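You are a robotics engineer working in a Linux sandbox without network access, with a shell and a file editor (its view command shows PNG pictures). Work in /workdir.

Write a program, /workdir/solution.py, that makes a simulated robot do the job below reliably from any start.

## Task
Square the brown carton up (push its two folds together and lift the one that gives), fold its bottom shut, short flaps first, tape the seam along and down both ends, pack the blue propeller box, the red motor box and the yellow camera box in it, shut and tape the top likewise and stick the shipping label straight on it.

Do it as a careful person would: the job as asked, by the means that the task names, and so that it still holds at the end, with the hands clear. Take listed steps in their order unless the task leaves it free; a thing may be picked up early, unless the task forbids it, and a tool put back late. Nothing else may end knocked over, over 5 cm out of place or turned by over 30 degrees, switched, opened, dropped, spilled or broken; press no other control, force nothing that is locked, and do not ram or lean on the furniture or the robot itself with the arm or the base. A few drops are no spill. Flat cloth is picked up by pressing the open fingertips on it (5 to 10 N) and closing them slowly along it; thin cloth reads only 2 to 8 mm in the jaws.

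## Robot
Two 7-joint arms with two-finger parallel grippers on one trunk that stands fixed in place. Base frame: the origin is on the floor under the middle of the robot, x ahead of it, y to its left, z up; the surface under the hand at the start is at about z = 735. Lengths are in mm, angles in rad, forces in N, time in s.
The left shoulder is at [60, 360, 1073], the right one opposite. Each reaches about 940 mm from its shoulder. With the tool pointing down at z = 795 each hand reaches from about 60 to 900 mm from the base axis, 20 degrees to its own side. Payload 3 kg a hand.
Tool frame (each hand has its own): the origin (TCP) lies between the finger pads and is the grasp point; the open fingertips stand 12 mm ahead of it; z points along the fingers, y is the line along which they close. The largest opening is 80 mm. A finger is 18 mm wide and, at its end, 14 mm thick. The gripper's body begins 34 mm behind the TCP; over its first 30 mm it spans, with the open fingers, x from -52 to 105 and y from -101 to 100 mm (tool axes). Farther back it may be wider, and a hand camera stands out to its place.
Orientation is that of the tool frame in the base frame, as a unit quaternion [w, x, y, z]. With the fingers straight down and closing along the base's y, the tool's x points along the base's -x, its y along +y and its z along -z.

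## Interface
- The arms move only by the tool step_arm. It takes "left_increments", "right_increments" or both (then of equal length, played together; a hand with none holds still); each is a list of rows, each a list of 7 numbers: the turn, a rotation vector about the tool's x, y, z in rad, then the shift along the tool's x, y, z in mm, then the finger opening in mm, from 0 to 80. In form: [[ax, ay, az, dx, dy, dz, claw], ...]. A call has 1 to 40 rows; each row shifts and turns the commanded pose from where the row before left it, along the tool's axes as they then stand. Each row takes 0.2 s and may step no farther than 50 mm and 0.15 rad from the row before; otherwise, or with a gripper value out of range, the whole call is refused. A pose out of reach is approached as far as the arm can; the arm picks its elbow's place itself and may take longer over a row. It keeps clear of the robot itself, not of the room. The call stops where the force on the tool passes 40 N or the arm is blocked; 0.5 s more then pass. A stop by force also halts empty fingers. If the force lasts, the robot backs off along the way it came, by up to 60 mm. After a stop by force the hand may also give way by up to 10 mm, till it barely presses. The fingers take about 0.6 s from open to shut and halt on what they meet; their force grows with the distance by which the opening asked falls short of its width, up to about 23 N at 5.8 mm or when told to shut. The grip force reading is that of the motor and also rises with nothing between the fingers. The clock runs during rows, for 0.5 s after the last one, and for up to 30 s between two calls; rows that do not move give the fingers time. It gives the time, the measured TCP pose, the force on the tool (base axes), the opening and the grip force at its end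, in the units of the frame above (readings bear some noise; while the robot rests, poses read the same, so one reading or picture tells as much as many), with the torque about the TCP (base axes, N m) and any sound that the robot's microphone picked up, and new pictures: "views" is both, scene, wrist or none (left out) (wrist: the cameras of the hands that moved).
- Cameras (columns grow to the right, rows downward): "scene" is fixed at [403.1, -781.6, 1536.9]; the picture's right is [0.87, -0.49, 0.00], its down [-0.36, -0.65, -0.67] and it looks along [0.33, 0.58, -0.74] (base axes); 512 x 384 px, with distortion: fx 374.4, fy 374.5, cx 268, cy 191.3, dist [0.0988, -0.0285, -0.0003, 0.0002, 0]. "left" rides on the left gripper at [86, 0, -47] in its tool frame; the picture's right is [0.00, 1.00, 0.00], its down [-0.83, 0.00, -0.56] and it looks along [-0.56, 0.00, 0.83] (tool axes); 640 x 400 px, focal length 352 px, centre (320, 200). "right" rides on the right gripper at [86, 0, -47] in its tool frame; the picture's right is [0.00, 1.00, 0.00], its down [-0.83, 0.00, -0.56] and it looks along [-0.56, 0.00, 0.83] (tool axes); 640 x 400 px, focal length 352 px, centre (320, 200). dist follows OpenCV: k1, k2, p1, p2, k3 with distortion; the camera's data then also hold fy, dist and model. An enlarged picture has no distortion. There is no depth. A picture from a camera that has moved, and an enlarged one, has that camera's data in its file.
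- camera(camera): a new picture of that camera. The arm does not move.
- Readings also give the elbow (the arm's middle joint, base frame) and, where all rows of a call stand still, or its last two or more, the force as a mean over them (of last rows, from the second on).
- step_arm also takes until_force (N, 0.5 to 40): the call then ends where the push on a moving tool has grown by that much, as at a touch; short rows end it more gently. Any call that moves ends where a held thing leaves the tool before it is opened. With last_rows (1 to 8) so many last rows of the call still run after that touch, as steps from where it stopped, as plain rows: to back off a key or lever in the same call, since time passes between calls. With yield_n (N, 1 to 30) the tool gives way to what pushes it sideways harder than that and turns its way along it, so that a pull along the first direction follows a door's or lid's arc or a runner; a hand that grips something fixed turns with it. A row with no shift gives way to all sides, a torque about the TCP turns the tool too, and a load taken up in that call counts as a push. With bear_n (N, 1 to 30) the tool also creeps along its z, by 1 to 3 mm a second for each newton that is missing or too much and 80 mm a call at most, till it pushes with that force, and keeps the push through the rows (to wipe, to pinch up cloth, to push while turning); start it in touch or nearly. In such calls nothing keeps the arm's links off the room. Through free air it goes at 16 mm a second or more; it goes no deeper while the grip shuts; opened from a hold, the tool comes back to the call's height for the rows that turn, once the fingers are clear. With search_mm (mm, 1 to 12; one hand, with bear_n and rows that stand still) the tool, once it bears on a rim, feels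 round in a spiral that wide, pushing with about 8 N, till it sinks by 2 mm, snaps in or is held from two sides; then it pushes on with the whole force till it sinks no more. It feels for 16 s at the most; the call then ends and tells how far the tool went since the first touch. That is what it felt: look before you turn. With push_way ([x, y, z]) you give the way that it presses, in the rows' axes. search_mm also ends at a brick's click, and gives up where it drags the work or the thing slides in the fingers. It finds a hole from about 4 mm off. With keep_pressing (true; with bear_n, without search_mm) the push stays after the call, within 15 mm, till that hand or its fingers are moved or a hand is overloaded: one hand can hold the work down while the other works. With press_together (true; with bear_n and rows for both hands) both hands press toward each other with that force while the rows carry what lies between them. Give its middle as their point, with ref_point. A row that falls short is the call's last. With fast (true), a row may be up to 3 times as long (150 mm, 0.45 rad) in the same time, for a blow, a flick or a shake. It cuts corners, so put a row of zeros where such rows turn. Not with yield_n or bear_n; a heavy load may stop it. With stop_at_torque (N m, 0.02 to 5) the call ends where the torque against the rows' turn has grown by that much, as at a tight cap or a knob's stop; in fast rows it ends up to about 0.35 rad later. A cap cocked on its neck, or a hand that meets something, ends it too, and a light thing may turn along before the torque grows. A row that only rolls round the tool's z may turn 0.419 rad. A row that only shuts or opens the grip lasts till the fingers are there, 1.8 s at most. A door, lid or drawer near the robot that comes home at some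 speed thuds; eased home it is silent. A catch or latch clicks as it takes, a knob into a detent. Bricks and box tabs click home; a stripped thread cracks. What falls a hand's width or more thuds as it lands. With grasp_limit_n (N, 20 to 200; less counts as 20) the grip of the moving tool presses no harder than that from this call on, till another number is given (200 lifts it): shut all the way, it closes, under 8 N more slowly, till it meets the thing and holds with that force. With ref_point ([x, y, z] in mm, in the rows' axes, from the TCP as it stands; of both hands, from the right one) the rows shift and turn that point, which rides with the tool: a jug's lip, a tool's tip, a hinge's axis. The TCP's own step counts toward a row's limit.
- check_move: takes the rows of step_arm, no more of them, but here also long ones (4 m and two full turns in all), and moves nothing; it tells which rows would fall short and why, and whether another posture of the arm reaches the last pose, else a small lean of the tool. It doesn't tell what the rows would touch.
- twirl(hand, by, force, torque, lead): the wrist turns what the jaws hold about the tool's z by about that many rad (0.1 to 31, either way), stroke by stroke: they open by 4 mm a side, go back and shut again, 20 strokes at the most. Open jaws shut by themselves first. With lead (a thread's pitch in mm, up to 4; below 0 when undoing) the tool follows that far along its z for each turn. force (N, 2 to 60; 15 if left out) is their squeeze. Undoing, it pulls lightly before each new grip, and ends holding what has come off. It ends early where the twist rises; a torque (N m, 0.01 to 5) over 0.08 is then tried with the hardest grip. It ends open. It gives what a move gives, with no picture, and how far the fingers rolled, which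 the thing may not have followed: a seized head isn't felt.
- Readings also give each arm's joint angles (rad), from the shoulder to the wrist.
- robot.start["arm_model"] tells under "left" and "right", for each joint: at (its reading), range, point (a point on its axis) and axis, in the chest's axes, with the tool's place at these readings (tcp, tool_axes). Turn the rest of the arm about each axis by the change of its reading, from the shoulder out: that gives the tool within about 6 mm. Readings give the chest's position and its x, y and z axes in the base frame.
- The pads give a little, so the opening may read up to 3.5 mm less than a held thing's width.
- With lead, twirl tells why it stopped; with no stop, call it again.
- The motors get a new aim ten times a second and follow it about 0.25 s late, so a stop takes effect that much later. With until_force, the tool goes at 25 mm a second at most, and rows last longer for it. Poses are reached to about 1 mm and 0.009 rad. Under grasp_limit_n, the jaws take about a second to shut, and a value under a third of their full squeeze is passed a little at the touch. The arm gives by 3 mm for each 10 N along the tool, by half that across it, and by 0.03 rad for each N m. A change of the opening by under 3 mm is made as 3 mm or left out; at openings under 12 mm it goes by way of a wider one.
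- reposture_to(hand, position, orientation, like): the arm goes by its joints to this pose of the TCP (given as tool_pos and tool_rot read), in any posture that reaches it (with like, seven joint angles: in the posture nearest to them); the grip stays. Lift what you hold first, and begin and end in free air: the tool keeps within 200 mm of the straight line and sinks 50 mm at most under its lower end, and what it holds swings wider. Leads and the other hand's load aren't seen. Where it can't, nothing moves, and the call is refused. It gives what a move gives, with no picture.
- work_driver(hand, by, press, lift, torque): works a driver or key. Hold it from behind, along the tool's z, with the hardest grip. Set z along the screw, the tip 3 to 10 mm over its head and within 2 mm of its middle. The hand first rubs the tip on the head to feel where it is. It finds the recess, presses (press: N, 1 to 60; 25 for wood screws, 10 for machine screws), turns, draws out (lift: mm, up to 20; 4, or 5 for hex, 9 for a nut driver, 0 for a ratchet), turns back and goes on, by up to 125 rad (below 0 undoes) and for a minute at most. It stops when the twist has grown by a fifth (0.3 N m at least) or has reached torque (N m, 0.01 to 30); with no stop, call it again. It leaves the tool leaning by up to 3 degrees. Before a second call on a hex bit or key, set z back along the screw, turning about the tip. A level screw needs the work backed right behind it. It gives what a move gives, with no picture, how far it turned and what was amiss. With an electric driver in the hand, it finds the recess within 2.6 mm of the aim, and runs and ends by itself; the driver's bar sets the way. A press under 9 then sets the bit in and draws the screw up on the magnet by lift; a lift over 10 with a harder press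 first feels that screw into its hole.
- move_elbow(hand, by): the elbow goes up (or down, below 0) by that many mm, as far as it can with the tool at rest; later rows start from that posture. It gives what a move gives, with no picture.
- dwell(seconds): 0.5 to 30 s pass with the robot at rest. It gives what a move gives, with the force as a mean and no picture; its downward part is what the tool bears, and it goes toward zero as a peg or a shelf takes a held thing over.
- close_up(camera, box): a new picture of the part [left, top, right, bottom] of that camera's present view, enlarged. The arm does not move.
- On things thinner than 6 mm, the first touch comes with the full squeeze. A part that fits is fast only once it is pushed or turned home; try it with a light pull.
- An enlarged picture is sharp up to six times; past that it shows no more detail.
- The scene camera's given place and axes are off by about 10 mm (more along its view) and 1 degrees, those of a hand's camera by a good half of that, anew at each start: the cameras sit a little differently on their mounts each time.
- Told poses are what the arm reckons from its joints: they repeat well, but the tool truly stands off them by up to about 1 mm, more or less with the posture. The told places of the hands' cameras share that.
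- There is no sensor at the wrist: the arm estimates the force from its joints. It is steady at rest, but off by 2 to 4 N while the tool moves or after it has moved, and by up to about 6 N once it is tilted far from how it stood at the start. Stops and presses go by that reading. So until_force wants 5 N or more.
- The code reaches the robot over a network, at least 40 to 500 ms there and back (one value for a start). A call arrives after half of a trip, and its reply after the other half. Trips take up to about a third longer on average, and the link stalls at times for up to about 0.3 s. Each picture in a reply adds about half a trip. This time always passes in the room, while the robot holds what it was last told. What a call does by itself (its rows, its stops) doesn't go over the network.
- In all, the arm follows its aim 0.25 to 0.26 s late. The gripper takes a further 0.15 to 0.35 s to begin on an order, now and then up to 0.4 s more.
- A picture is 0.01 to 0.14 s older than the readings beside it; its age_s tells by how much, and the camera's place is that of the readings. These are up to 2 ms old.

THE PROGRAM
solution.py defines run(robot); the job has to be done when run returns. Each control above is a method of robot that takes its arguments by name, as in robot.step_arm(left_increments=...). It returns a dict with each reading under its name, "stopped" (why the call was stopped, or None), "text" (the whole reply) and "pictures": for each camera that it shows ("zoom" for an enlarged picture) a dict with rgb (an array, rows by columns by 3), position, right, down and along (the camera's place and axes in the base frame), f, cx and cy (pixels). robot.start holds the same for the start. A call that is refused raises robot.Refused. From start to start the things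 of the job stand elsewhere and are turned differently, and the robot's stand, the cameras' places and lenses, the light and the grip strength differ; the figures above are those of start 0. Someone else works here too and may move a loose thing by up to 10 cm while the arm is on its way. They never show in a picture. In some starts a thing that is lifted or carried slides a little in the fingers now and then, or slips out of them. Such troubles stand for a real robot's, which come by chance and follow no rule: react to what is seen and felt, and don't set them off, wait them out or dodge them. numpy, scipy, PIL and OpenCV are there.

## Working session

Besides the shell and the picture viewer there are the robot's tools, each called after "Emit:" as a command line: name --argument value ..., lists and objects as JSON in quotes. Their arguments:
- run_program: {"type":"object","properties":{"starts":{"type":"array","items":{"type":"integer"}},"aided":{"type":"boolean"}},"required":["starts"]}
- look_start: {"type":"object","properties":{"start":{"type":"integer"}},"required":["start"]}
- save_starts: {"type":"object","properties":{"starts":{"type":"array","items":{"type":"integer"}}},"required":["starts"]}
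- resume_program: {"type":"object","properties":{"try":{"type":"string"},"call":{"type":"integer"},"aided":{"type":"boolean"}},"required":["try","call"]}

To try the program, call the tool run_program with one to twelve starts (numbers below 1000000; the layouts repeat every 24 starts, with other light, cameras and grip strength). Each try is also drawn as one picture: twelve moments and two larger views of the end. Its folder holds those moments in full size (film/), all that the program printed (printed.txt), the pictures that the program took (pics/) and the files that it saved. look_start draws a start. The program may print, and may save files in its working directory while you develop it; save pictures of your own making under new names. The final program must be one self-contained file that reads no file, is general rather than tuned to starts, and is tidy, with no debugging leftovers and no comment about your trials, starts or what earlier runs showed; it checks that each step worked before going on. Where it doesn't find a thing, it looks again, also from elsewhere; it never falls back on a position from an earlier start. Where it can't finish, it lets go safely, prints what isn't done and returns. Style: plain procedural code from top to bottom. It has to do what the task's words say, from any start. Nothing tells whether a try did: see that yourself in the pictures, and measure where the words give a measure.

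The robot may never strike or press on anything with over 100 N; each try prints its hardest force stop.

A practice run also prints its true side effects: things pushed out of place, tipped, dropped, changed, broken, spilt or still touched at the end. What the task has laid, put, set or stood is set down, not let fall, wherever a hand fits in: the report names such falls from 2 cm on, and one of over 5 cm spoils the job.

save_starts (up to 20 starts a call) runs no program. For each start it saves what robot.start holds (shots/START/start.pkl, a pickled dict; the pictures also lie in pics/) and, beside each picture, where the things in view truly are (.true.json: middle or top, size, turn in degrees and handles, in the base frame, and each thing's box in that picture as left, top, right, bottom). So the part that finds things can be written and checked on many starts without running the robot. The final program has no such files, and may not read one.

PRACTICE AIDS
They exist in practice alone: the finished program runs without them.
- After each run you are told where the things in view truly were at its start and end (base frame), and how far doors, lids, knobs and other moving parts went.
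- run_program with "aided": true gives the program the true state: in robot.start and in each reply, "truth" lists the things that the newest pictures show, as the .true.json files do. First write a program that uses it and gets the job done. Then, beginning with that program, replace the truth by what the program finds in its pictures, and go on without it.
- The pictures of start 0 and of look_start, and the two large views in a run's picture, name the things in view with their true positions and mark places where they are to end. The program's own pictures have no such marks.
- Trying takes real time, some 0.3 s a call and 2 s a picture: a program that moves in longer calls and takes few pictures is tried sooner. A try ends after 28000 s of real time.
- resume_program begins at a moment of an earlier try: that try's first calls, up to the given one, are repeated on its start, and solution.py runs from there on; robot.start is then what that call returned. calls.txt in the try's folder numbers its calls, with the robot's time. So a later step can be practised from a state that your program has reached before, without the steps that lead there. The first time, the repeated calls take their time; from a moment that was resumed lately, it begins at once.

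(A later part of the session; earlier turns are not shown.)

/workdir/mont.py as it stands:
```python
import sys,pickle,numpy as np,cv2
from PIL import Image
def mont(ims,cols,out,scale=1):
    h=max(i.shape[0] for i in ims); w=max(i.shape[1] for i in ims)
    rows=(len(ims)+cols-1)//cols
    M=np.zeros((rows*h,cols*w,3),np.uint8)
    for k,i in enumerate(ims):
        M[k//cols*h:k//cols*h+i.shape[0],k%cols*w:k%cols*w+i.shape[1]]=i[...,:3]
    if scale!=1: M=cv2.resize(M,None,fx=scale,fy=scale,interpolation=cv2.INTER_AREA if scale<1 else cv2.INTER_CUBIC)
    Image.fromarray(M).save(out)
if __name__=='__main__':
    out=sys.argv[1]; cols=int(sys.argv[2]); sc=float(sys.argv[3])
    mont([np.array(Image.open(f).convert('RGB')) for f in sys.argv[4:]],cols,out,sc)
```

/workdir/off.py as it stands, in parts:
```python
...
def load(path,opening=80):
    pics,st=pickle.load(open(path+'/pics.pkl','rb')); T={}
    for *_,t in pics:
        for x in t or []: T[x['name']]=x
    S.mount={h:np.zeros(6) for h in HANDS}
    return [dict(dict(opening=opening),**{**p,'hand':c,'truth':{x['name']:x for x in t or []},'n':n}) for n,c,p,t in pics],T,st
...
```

View /workdir/v/a.png

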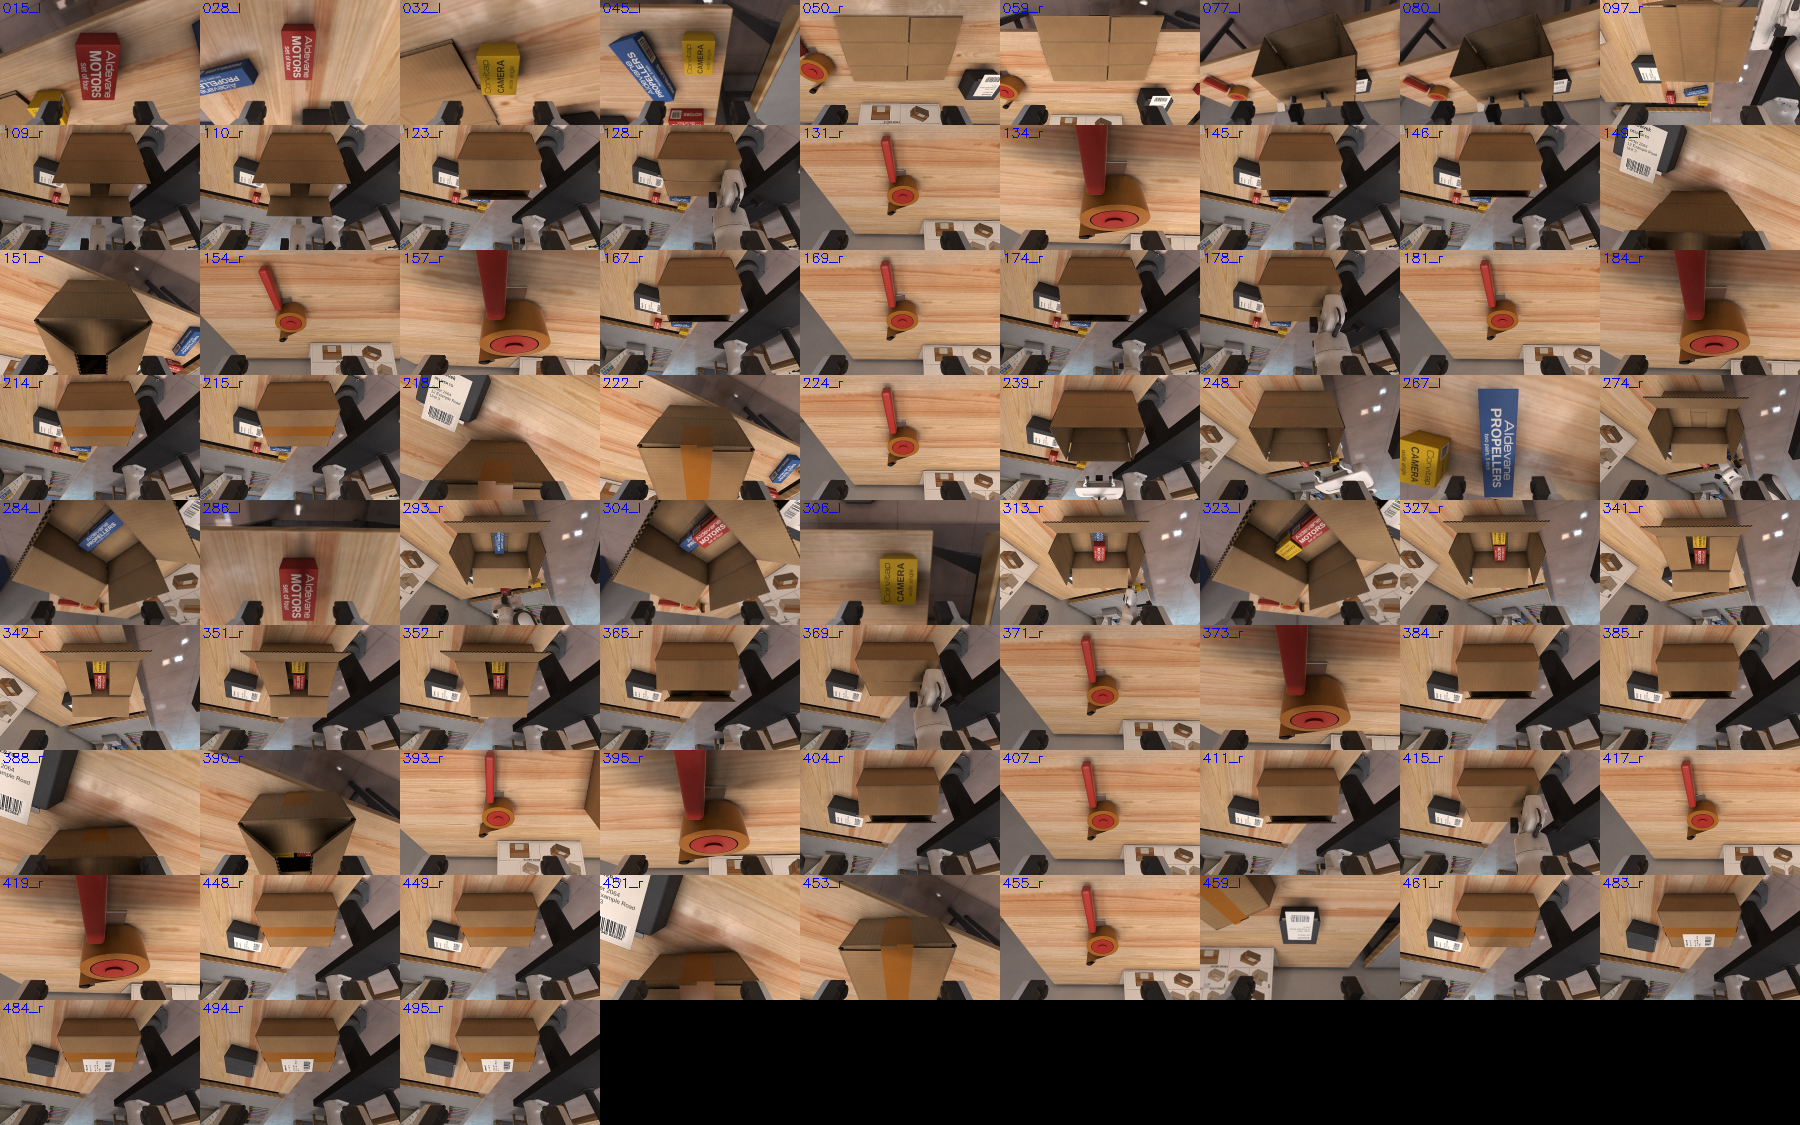

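View /workdir/v/b.png

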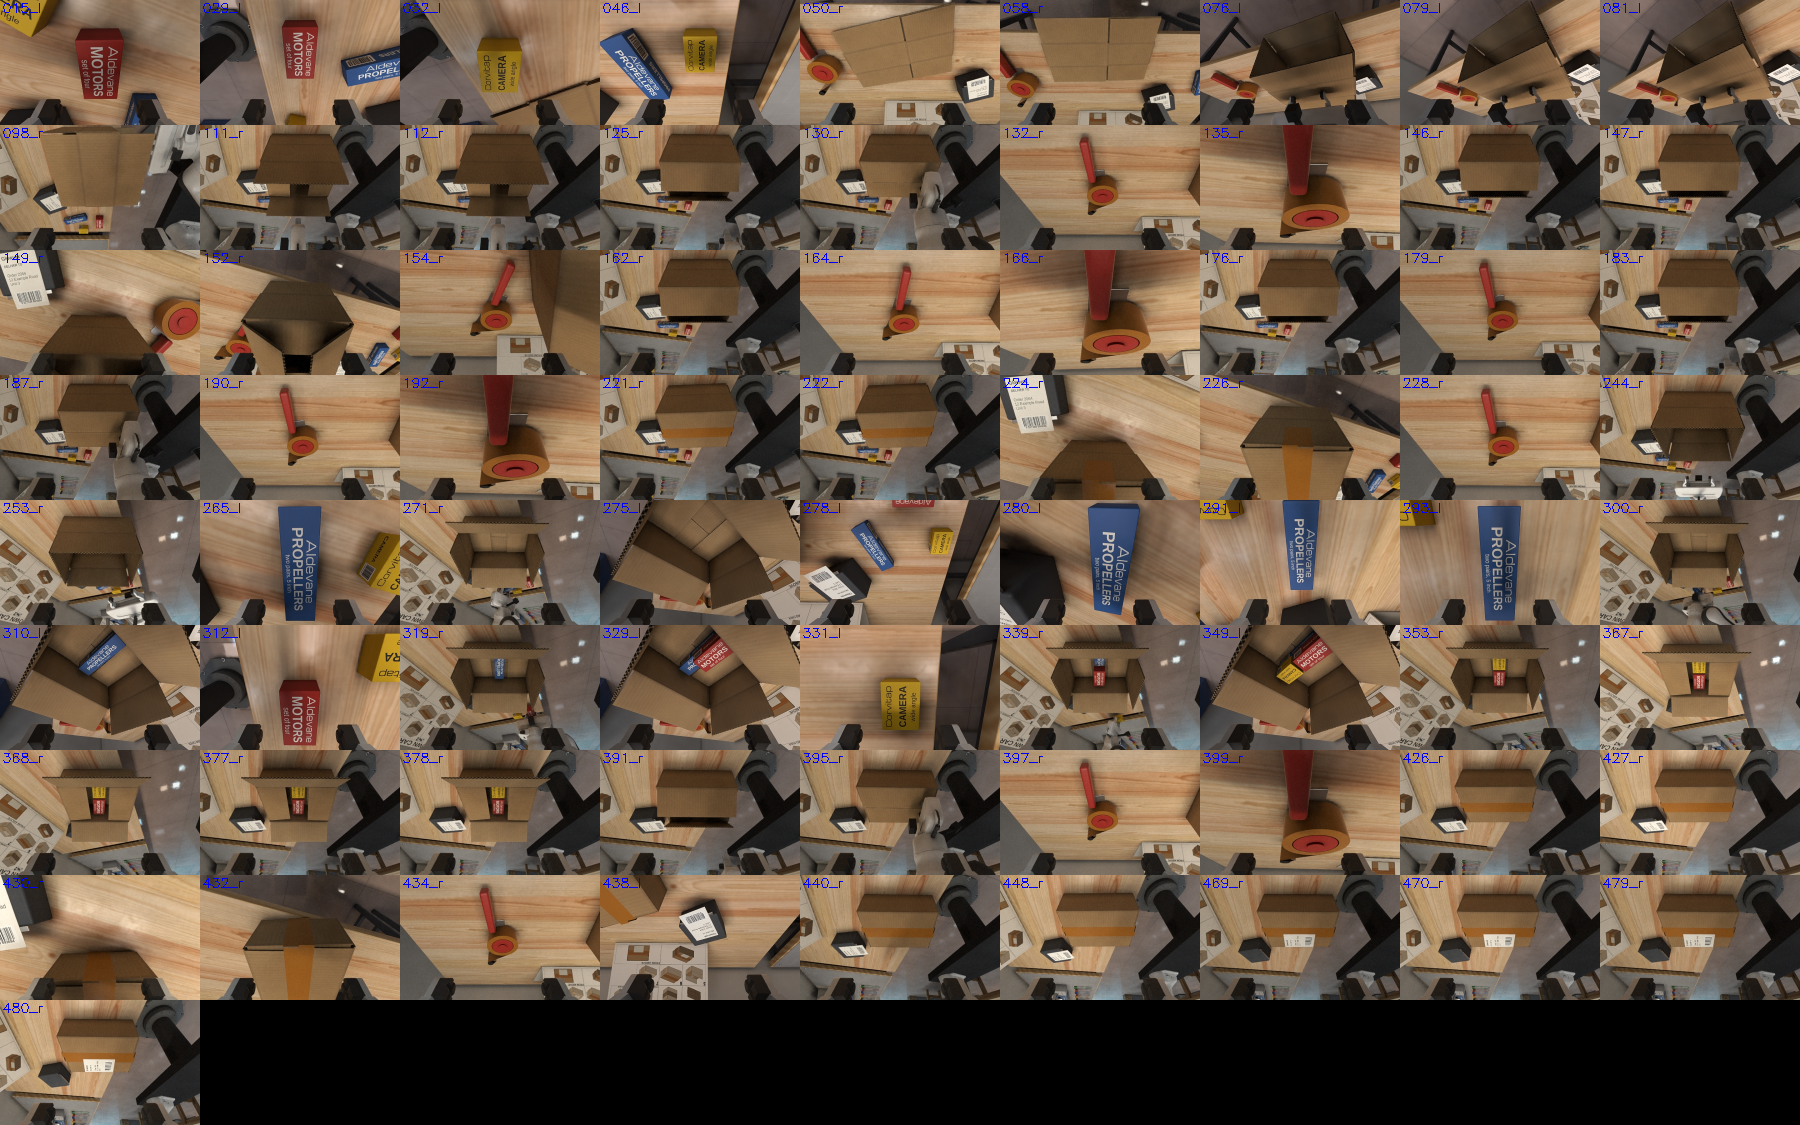

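```bash
cd /workdir && cat > cnt.py <<'E'
import glob,json,numpy as np,cv2
from PIL import Image
from mont import mont
A=[];B=[]
for d in sorted(glob.glob('runs/13[12]_start*')):
    P=[(f,json.load(open(f))) for f in sorted(glob.glob(d+'/pics/*.json'))[9:]]
    pos=lambda j: j.get('position') or j['camera']['position']
    r=[(f,pos(j)) for f,j in P if 'right' in f]; l=[(f,pos(j)) for f,j in P if 'left' in f]
    bot=[f for f,p in r if abs(p[2]-1054)<4 and p[1]>-330]; top=[f for f,p in r if abs(p[2]-970)<4 and p[1]>-420]
    n=lambda f:int(f.split('/')[-1][:3])
    pk=[(f,p) for f,p in l if n(bot[-1])<n(f)<n(top[0])]
    print(d[-3:],'bottom',len(bot)/2,'top',len(top)/2,'left pics before',len([f for f,p in l if n(f)<n(bot[0])]),'packing',len(pk),'after',len([f for f,p in l if n(f)>n(top[-1])]))
    for L,f in((A,pk[-1][0]),(B,r[-1][0])):
        im=np.array(Image.open(f.replace('.json','.png')).convert('RGB')); im=cv2.resize(im,(288,180),interpolation=cv2.INTER_AREA)
        cv2.putText(im,d[-3:],(2,14),0,.5,(0,0,255),1); L.append(im)
mont(A+B,6,'v/a.png')
E
python3 cnt.py
```

```text
152 bottom 1.0 top 1.0 left pics before 2 packing 6 after 1
153 bottom 1.0 top 1.0 left pics before 4 packing 7 after 1
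154 bottom 2.0 top 1.0 left pics before 6 packing 6 after 1
155 bottom 1.0 top 1.0 left pics before 8 packing 6 after 1
156 bottom 1.0 top 1.0 left pics before 9 packing 6 after 1
157 bottom 1.0 top 1.0 left pics before 6 packing 6 after 1
158 bottom 1.0 top 1.0 left pics before 9 packing 6 after 1
159 bottom 1.0 top 1.0 left pics before 7 packing 9 after 1
160 bottom 1.0 top 1.0 left pics before 7 packing 6 after 1
161 bottom 1.0 top 1.0 left pics before 6 packing 6 after 1
162 bottom 1.0 top 1.0 left pics before 8 packing 9 after 1
163 bottom 1.0 top 1.0 left pics before 6 packing 6 after 1
164 bottom 1.0 top 1.0 left pics before 4 packing 6 after 1
165 bottom 2.0 top 2.0 left pics before 6 packing 6 after 1
166 bottom 1.0 top 1.0 left pics before 8 packing 10 after 1
167 bottom 1.0 top 1.0 left pics before 7 packing 6 after 1
168 bottom 1.0 top 1.0 left pics before 9 packing 6 after 1
169 bottom 1.0 top 1.0 left pics before 9 packing 7 after 1
170 bottom 1.0 top 1.0 left pics before 4 packing 7 after 1
171 bottom 1.0 top 1.0 left pics before 6 packing 6 after 1
172 bottom 1.0 top 1.0 left pics before 4 packing 6 after 1
173 bottom 1.0 top 1.0 left pics before 8 packing 9 after 1
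174 bottom 2.0 top 1.0 left pics before 7 packing 11 after 1
175 bottom 1.0 top 1.0 left pics before 6 packing 6 after 1
```

View /workdir/v/a.png

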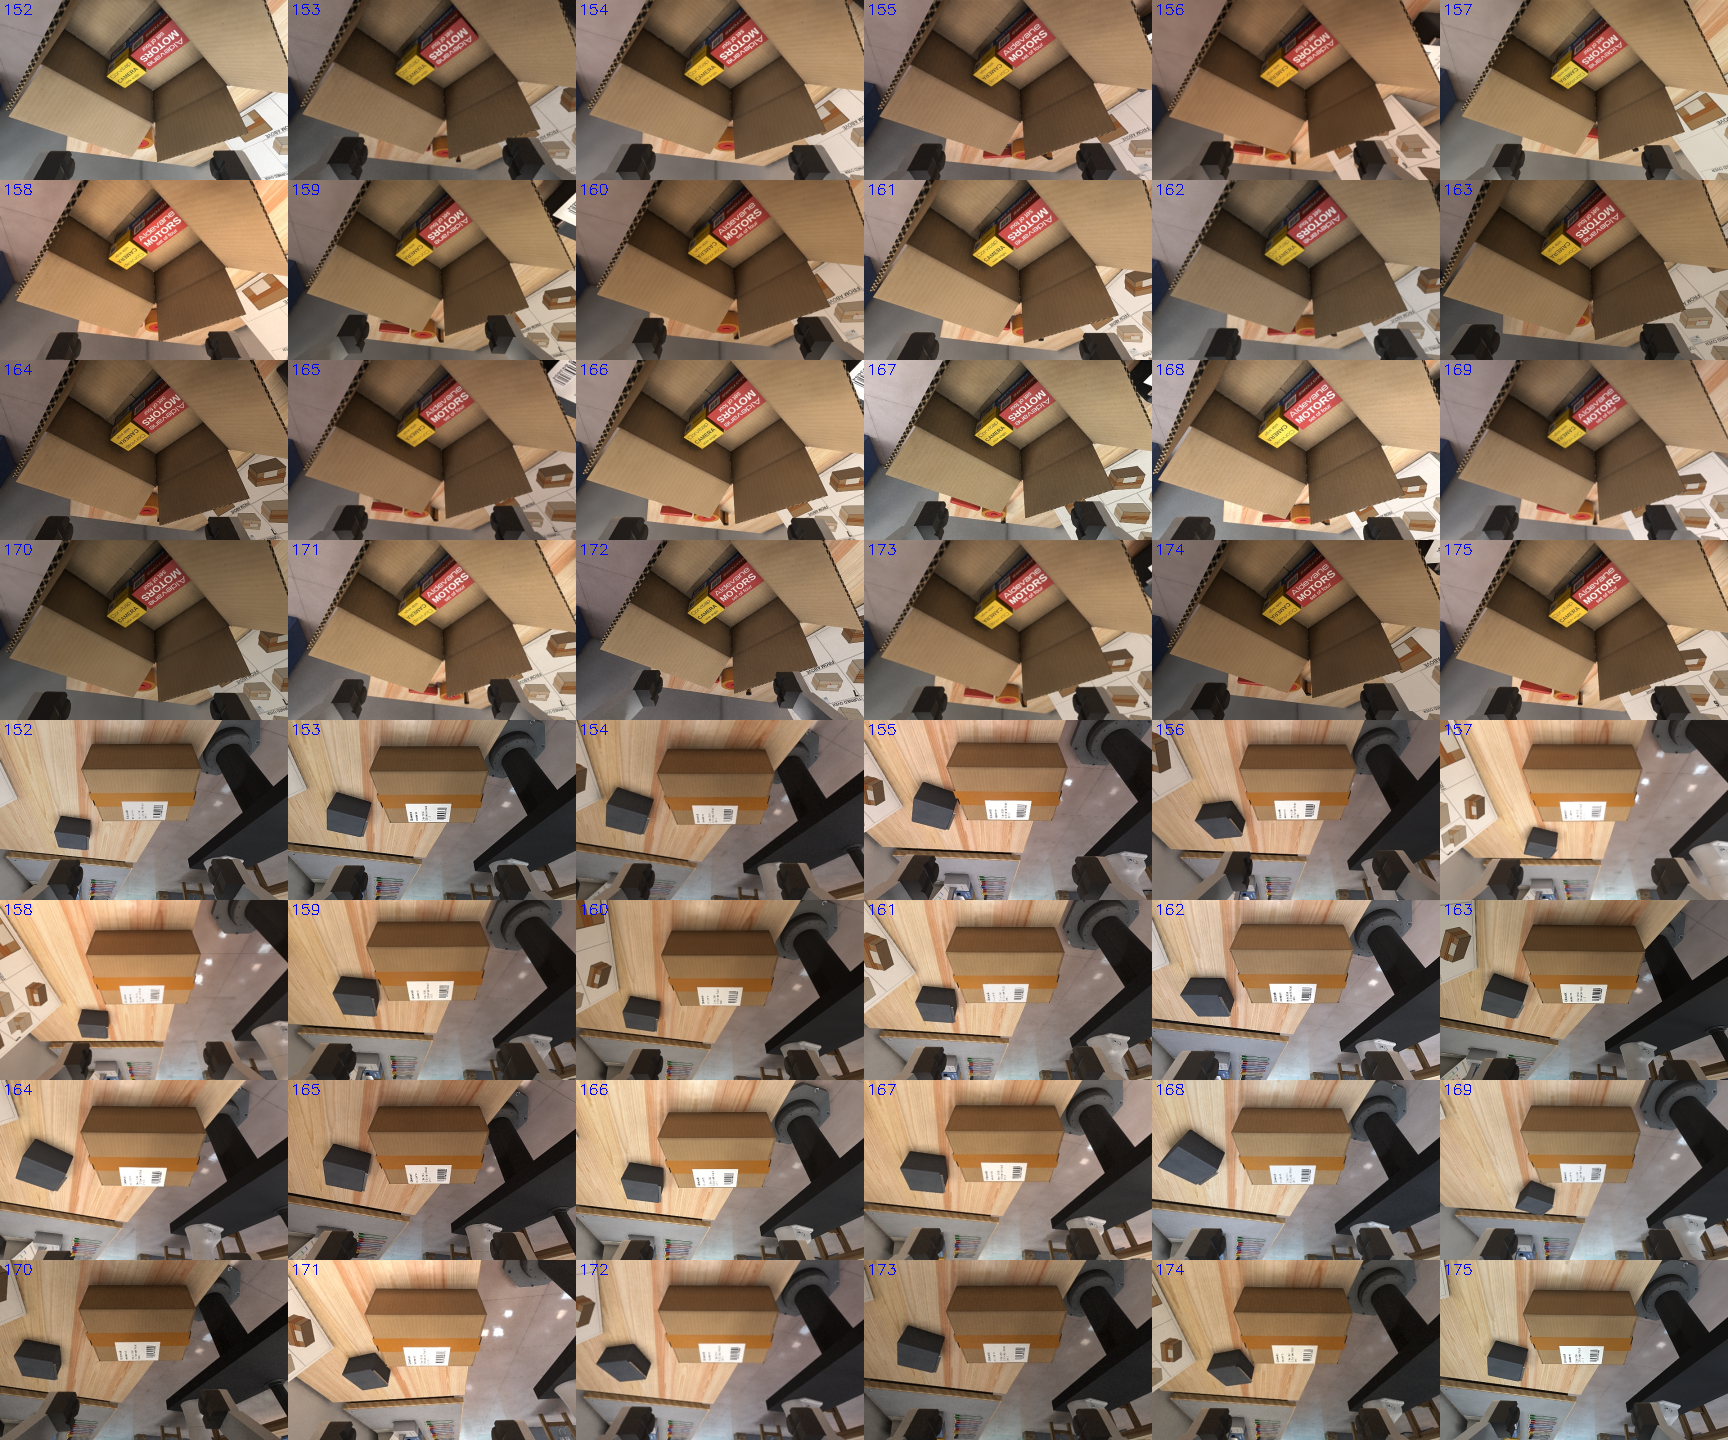

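```bash
cd /workdir && cat > cnt2.py <<'E'
import glob,json,numpy as np,cv2
from PIL import Image
from mont import mont
A=[]
for s in (153,159,162,166,169,170,173,154):
    d=glob.glob('runs/13[12]_start%d'%s)[0]
    P=[(f,json.load(open(f))) for f in sorted(glob.glob(d+'/pics/*.json'))[9:]]
    pos=lambda j: j.get('position') or j['camera']['position']
    r=[(f,pos(j)) for f,j in P if 'right' in f]; l=[(f,pos(j)) for f,j in P if 'left' in f]
    bot=[f for f,p in r if abs(p[2]-1054)<4 and p[1]>-330]; top=[f for f,p in r if abs(p[2]-970)<4 and p[1]>-420]
    n=lambda f:int(f.split('/')[-1][:3])
    pk=[f for f,p in l if n(bot[-1])<n(f)<n(top[0])] if s!=154 else [f for f,p in r if n(bot[0])-20<n(f)][:10]
    for f in pk:
        im=cv2.resize(np.array(Image.open(f.replace('.json','.png')).convert('RGB')),(192,120),interpolation=cv2.INTER_AREA)
        cv2.putText(im,'%d:%d'%(s,n(f)),(2,14),0,.5,(0,0,255),1); A.append(im)
    A+=[0*im]*(10-len(pk))
mont(A,10,'v/a.png')
E
python3 cnt2.py; cmp solution.py runs/132_start175/solution.py && cmp solution.py v/final_131.py && echo same; cat src/7pack.py | sed -n '/^def pack_box/,$p' | head -70
```

```text
same
def pack_boxes():
    floor = pack('blue', 738.5)
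    pack('red', floor)
    pack('yellow', floor)


def crease_top_short_flaps():
    """Fold both short flaps in, and pinch them against the end walls so that they spring back to a right angle."""
    middle, ahead, _ = axes(S.carton, 847)

    def hands(*stops):
        """Each stop is how far out the hands stand, the height of the fingertips and their opening."""
        R = {hand: rot(Z, S.carton[2] - 90 * side) @ rot(Y, 8) @ DOWN for hand, side in SIDES.items()}
        return {hand: [(middle - ahead * side * out + Z * z, R[hand], opening) for out, z, opening in stops]
                for hand, side in SIDES.items()}

    reposture(hands((140, 160, 0))['right'][0], POSTURES['right elbow out'], 'right')
    travel(over=960, **{hand: path[0] for hand, path in hands((157, 110, 0)).items()})
    move(**hands((157, 62, 0)), step=20)
    move(**hands((135, 62, 0), (130, 59, 20), (128, 52, 43), (126, 42, 60),
                 (125.5, 30, 74), (125.5, 16, 80), (125.5, 3, 80)), step=4)
    move(**hands((125.5, -34, 80)), step=8)
    for out, opening in ((122, 60), (119, 40), (117, 26), (116.5, 14)):
        with suppress(Slipped):
            move(**hands(*[(out, -34, opening)] * 3))
    move(**hands((117, -34, 40), (120, -34, 70), (122, -34, 70), (125, 10, 70), (135, 50, 70), (140, 110, 70)), step=15)
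```

View /workdir/v/a.png

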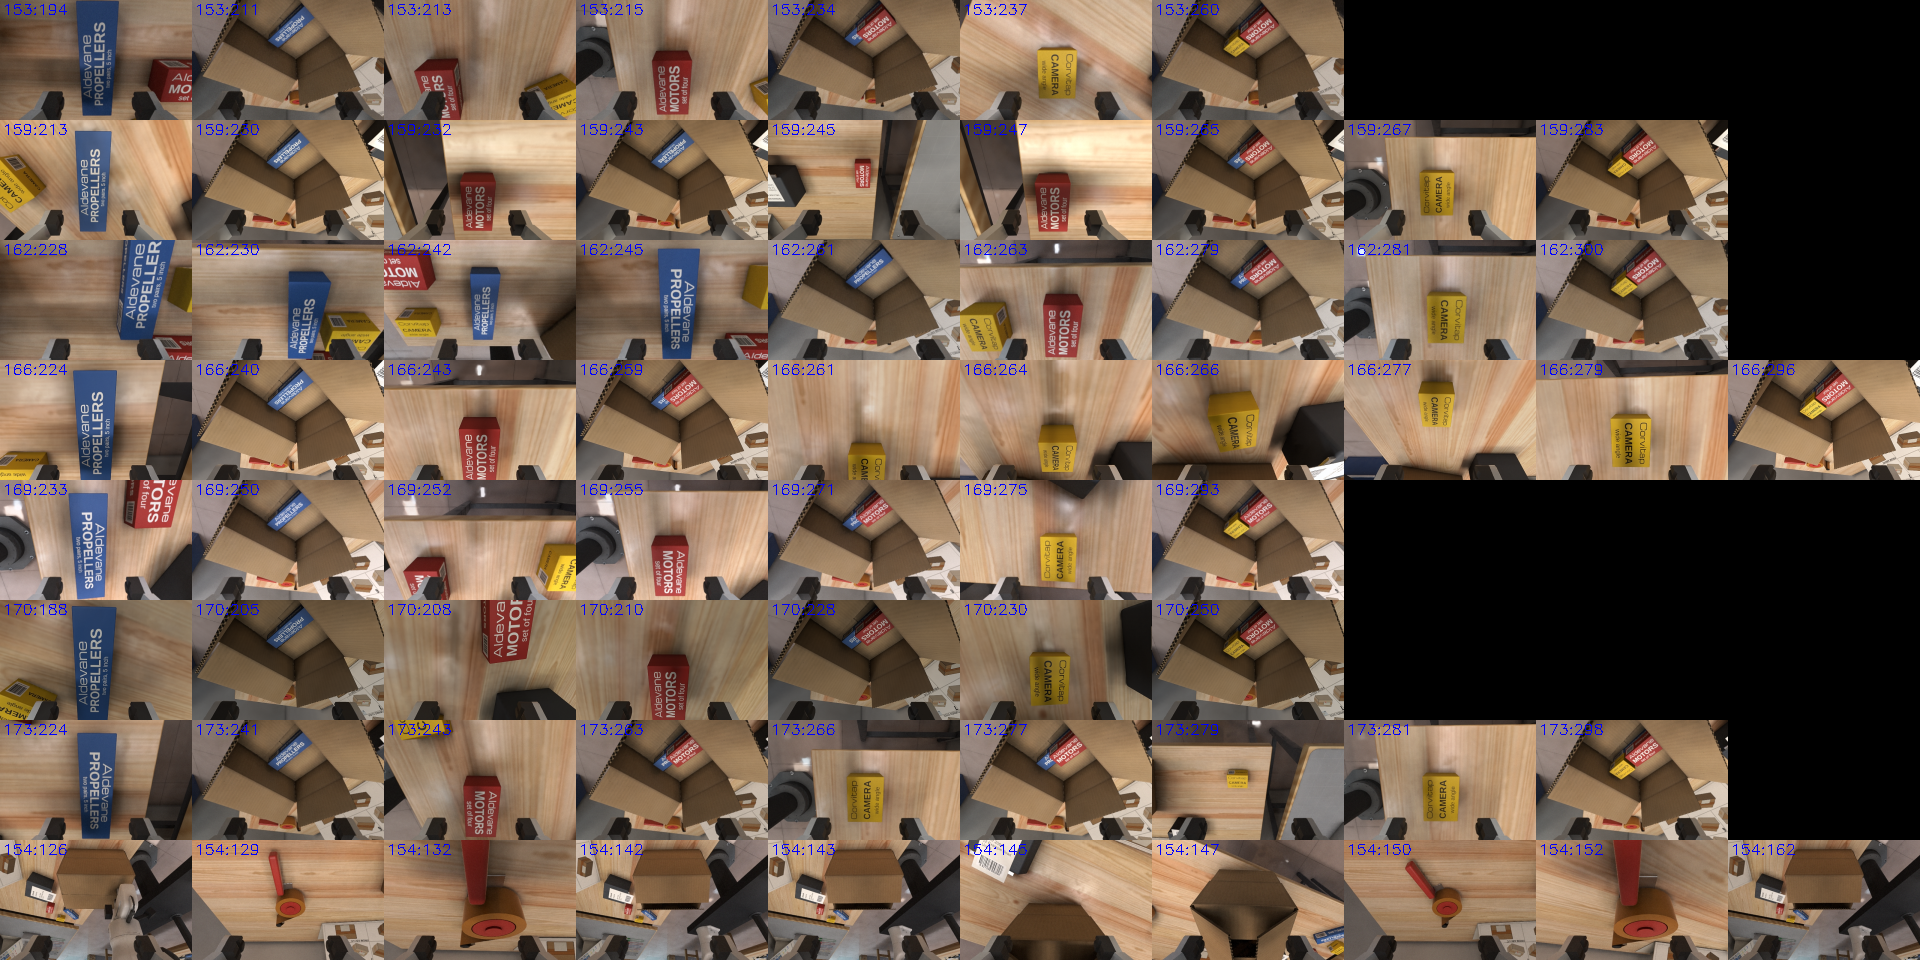

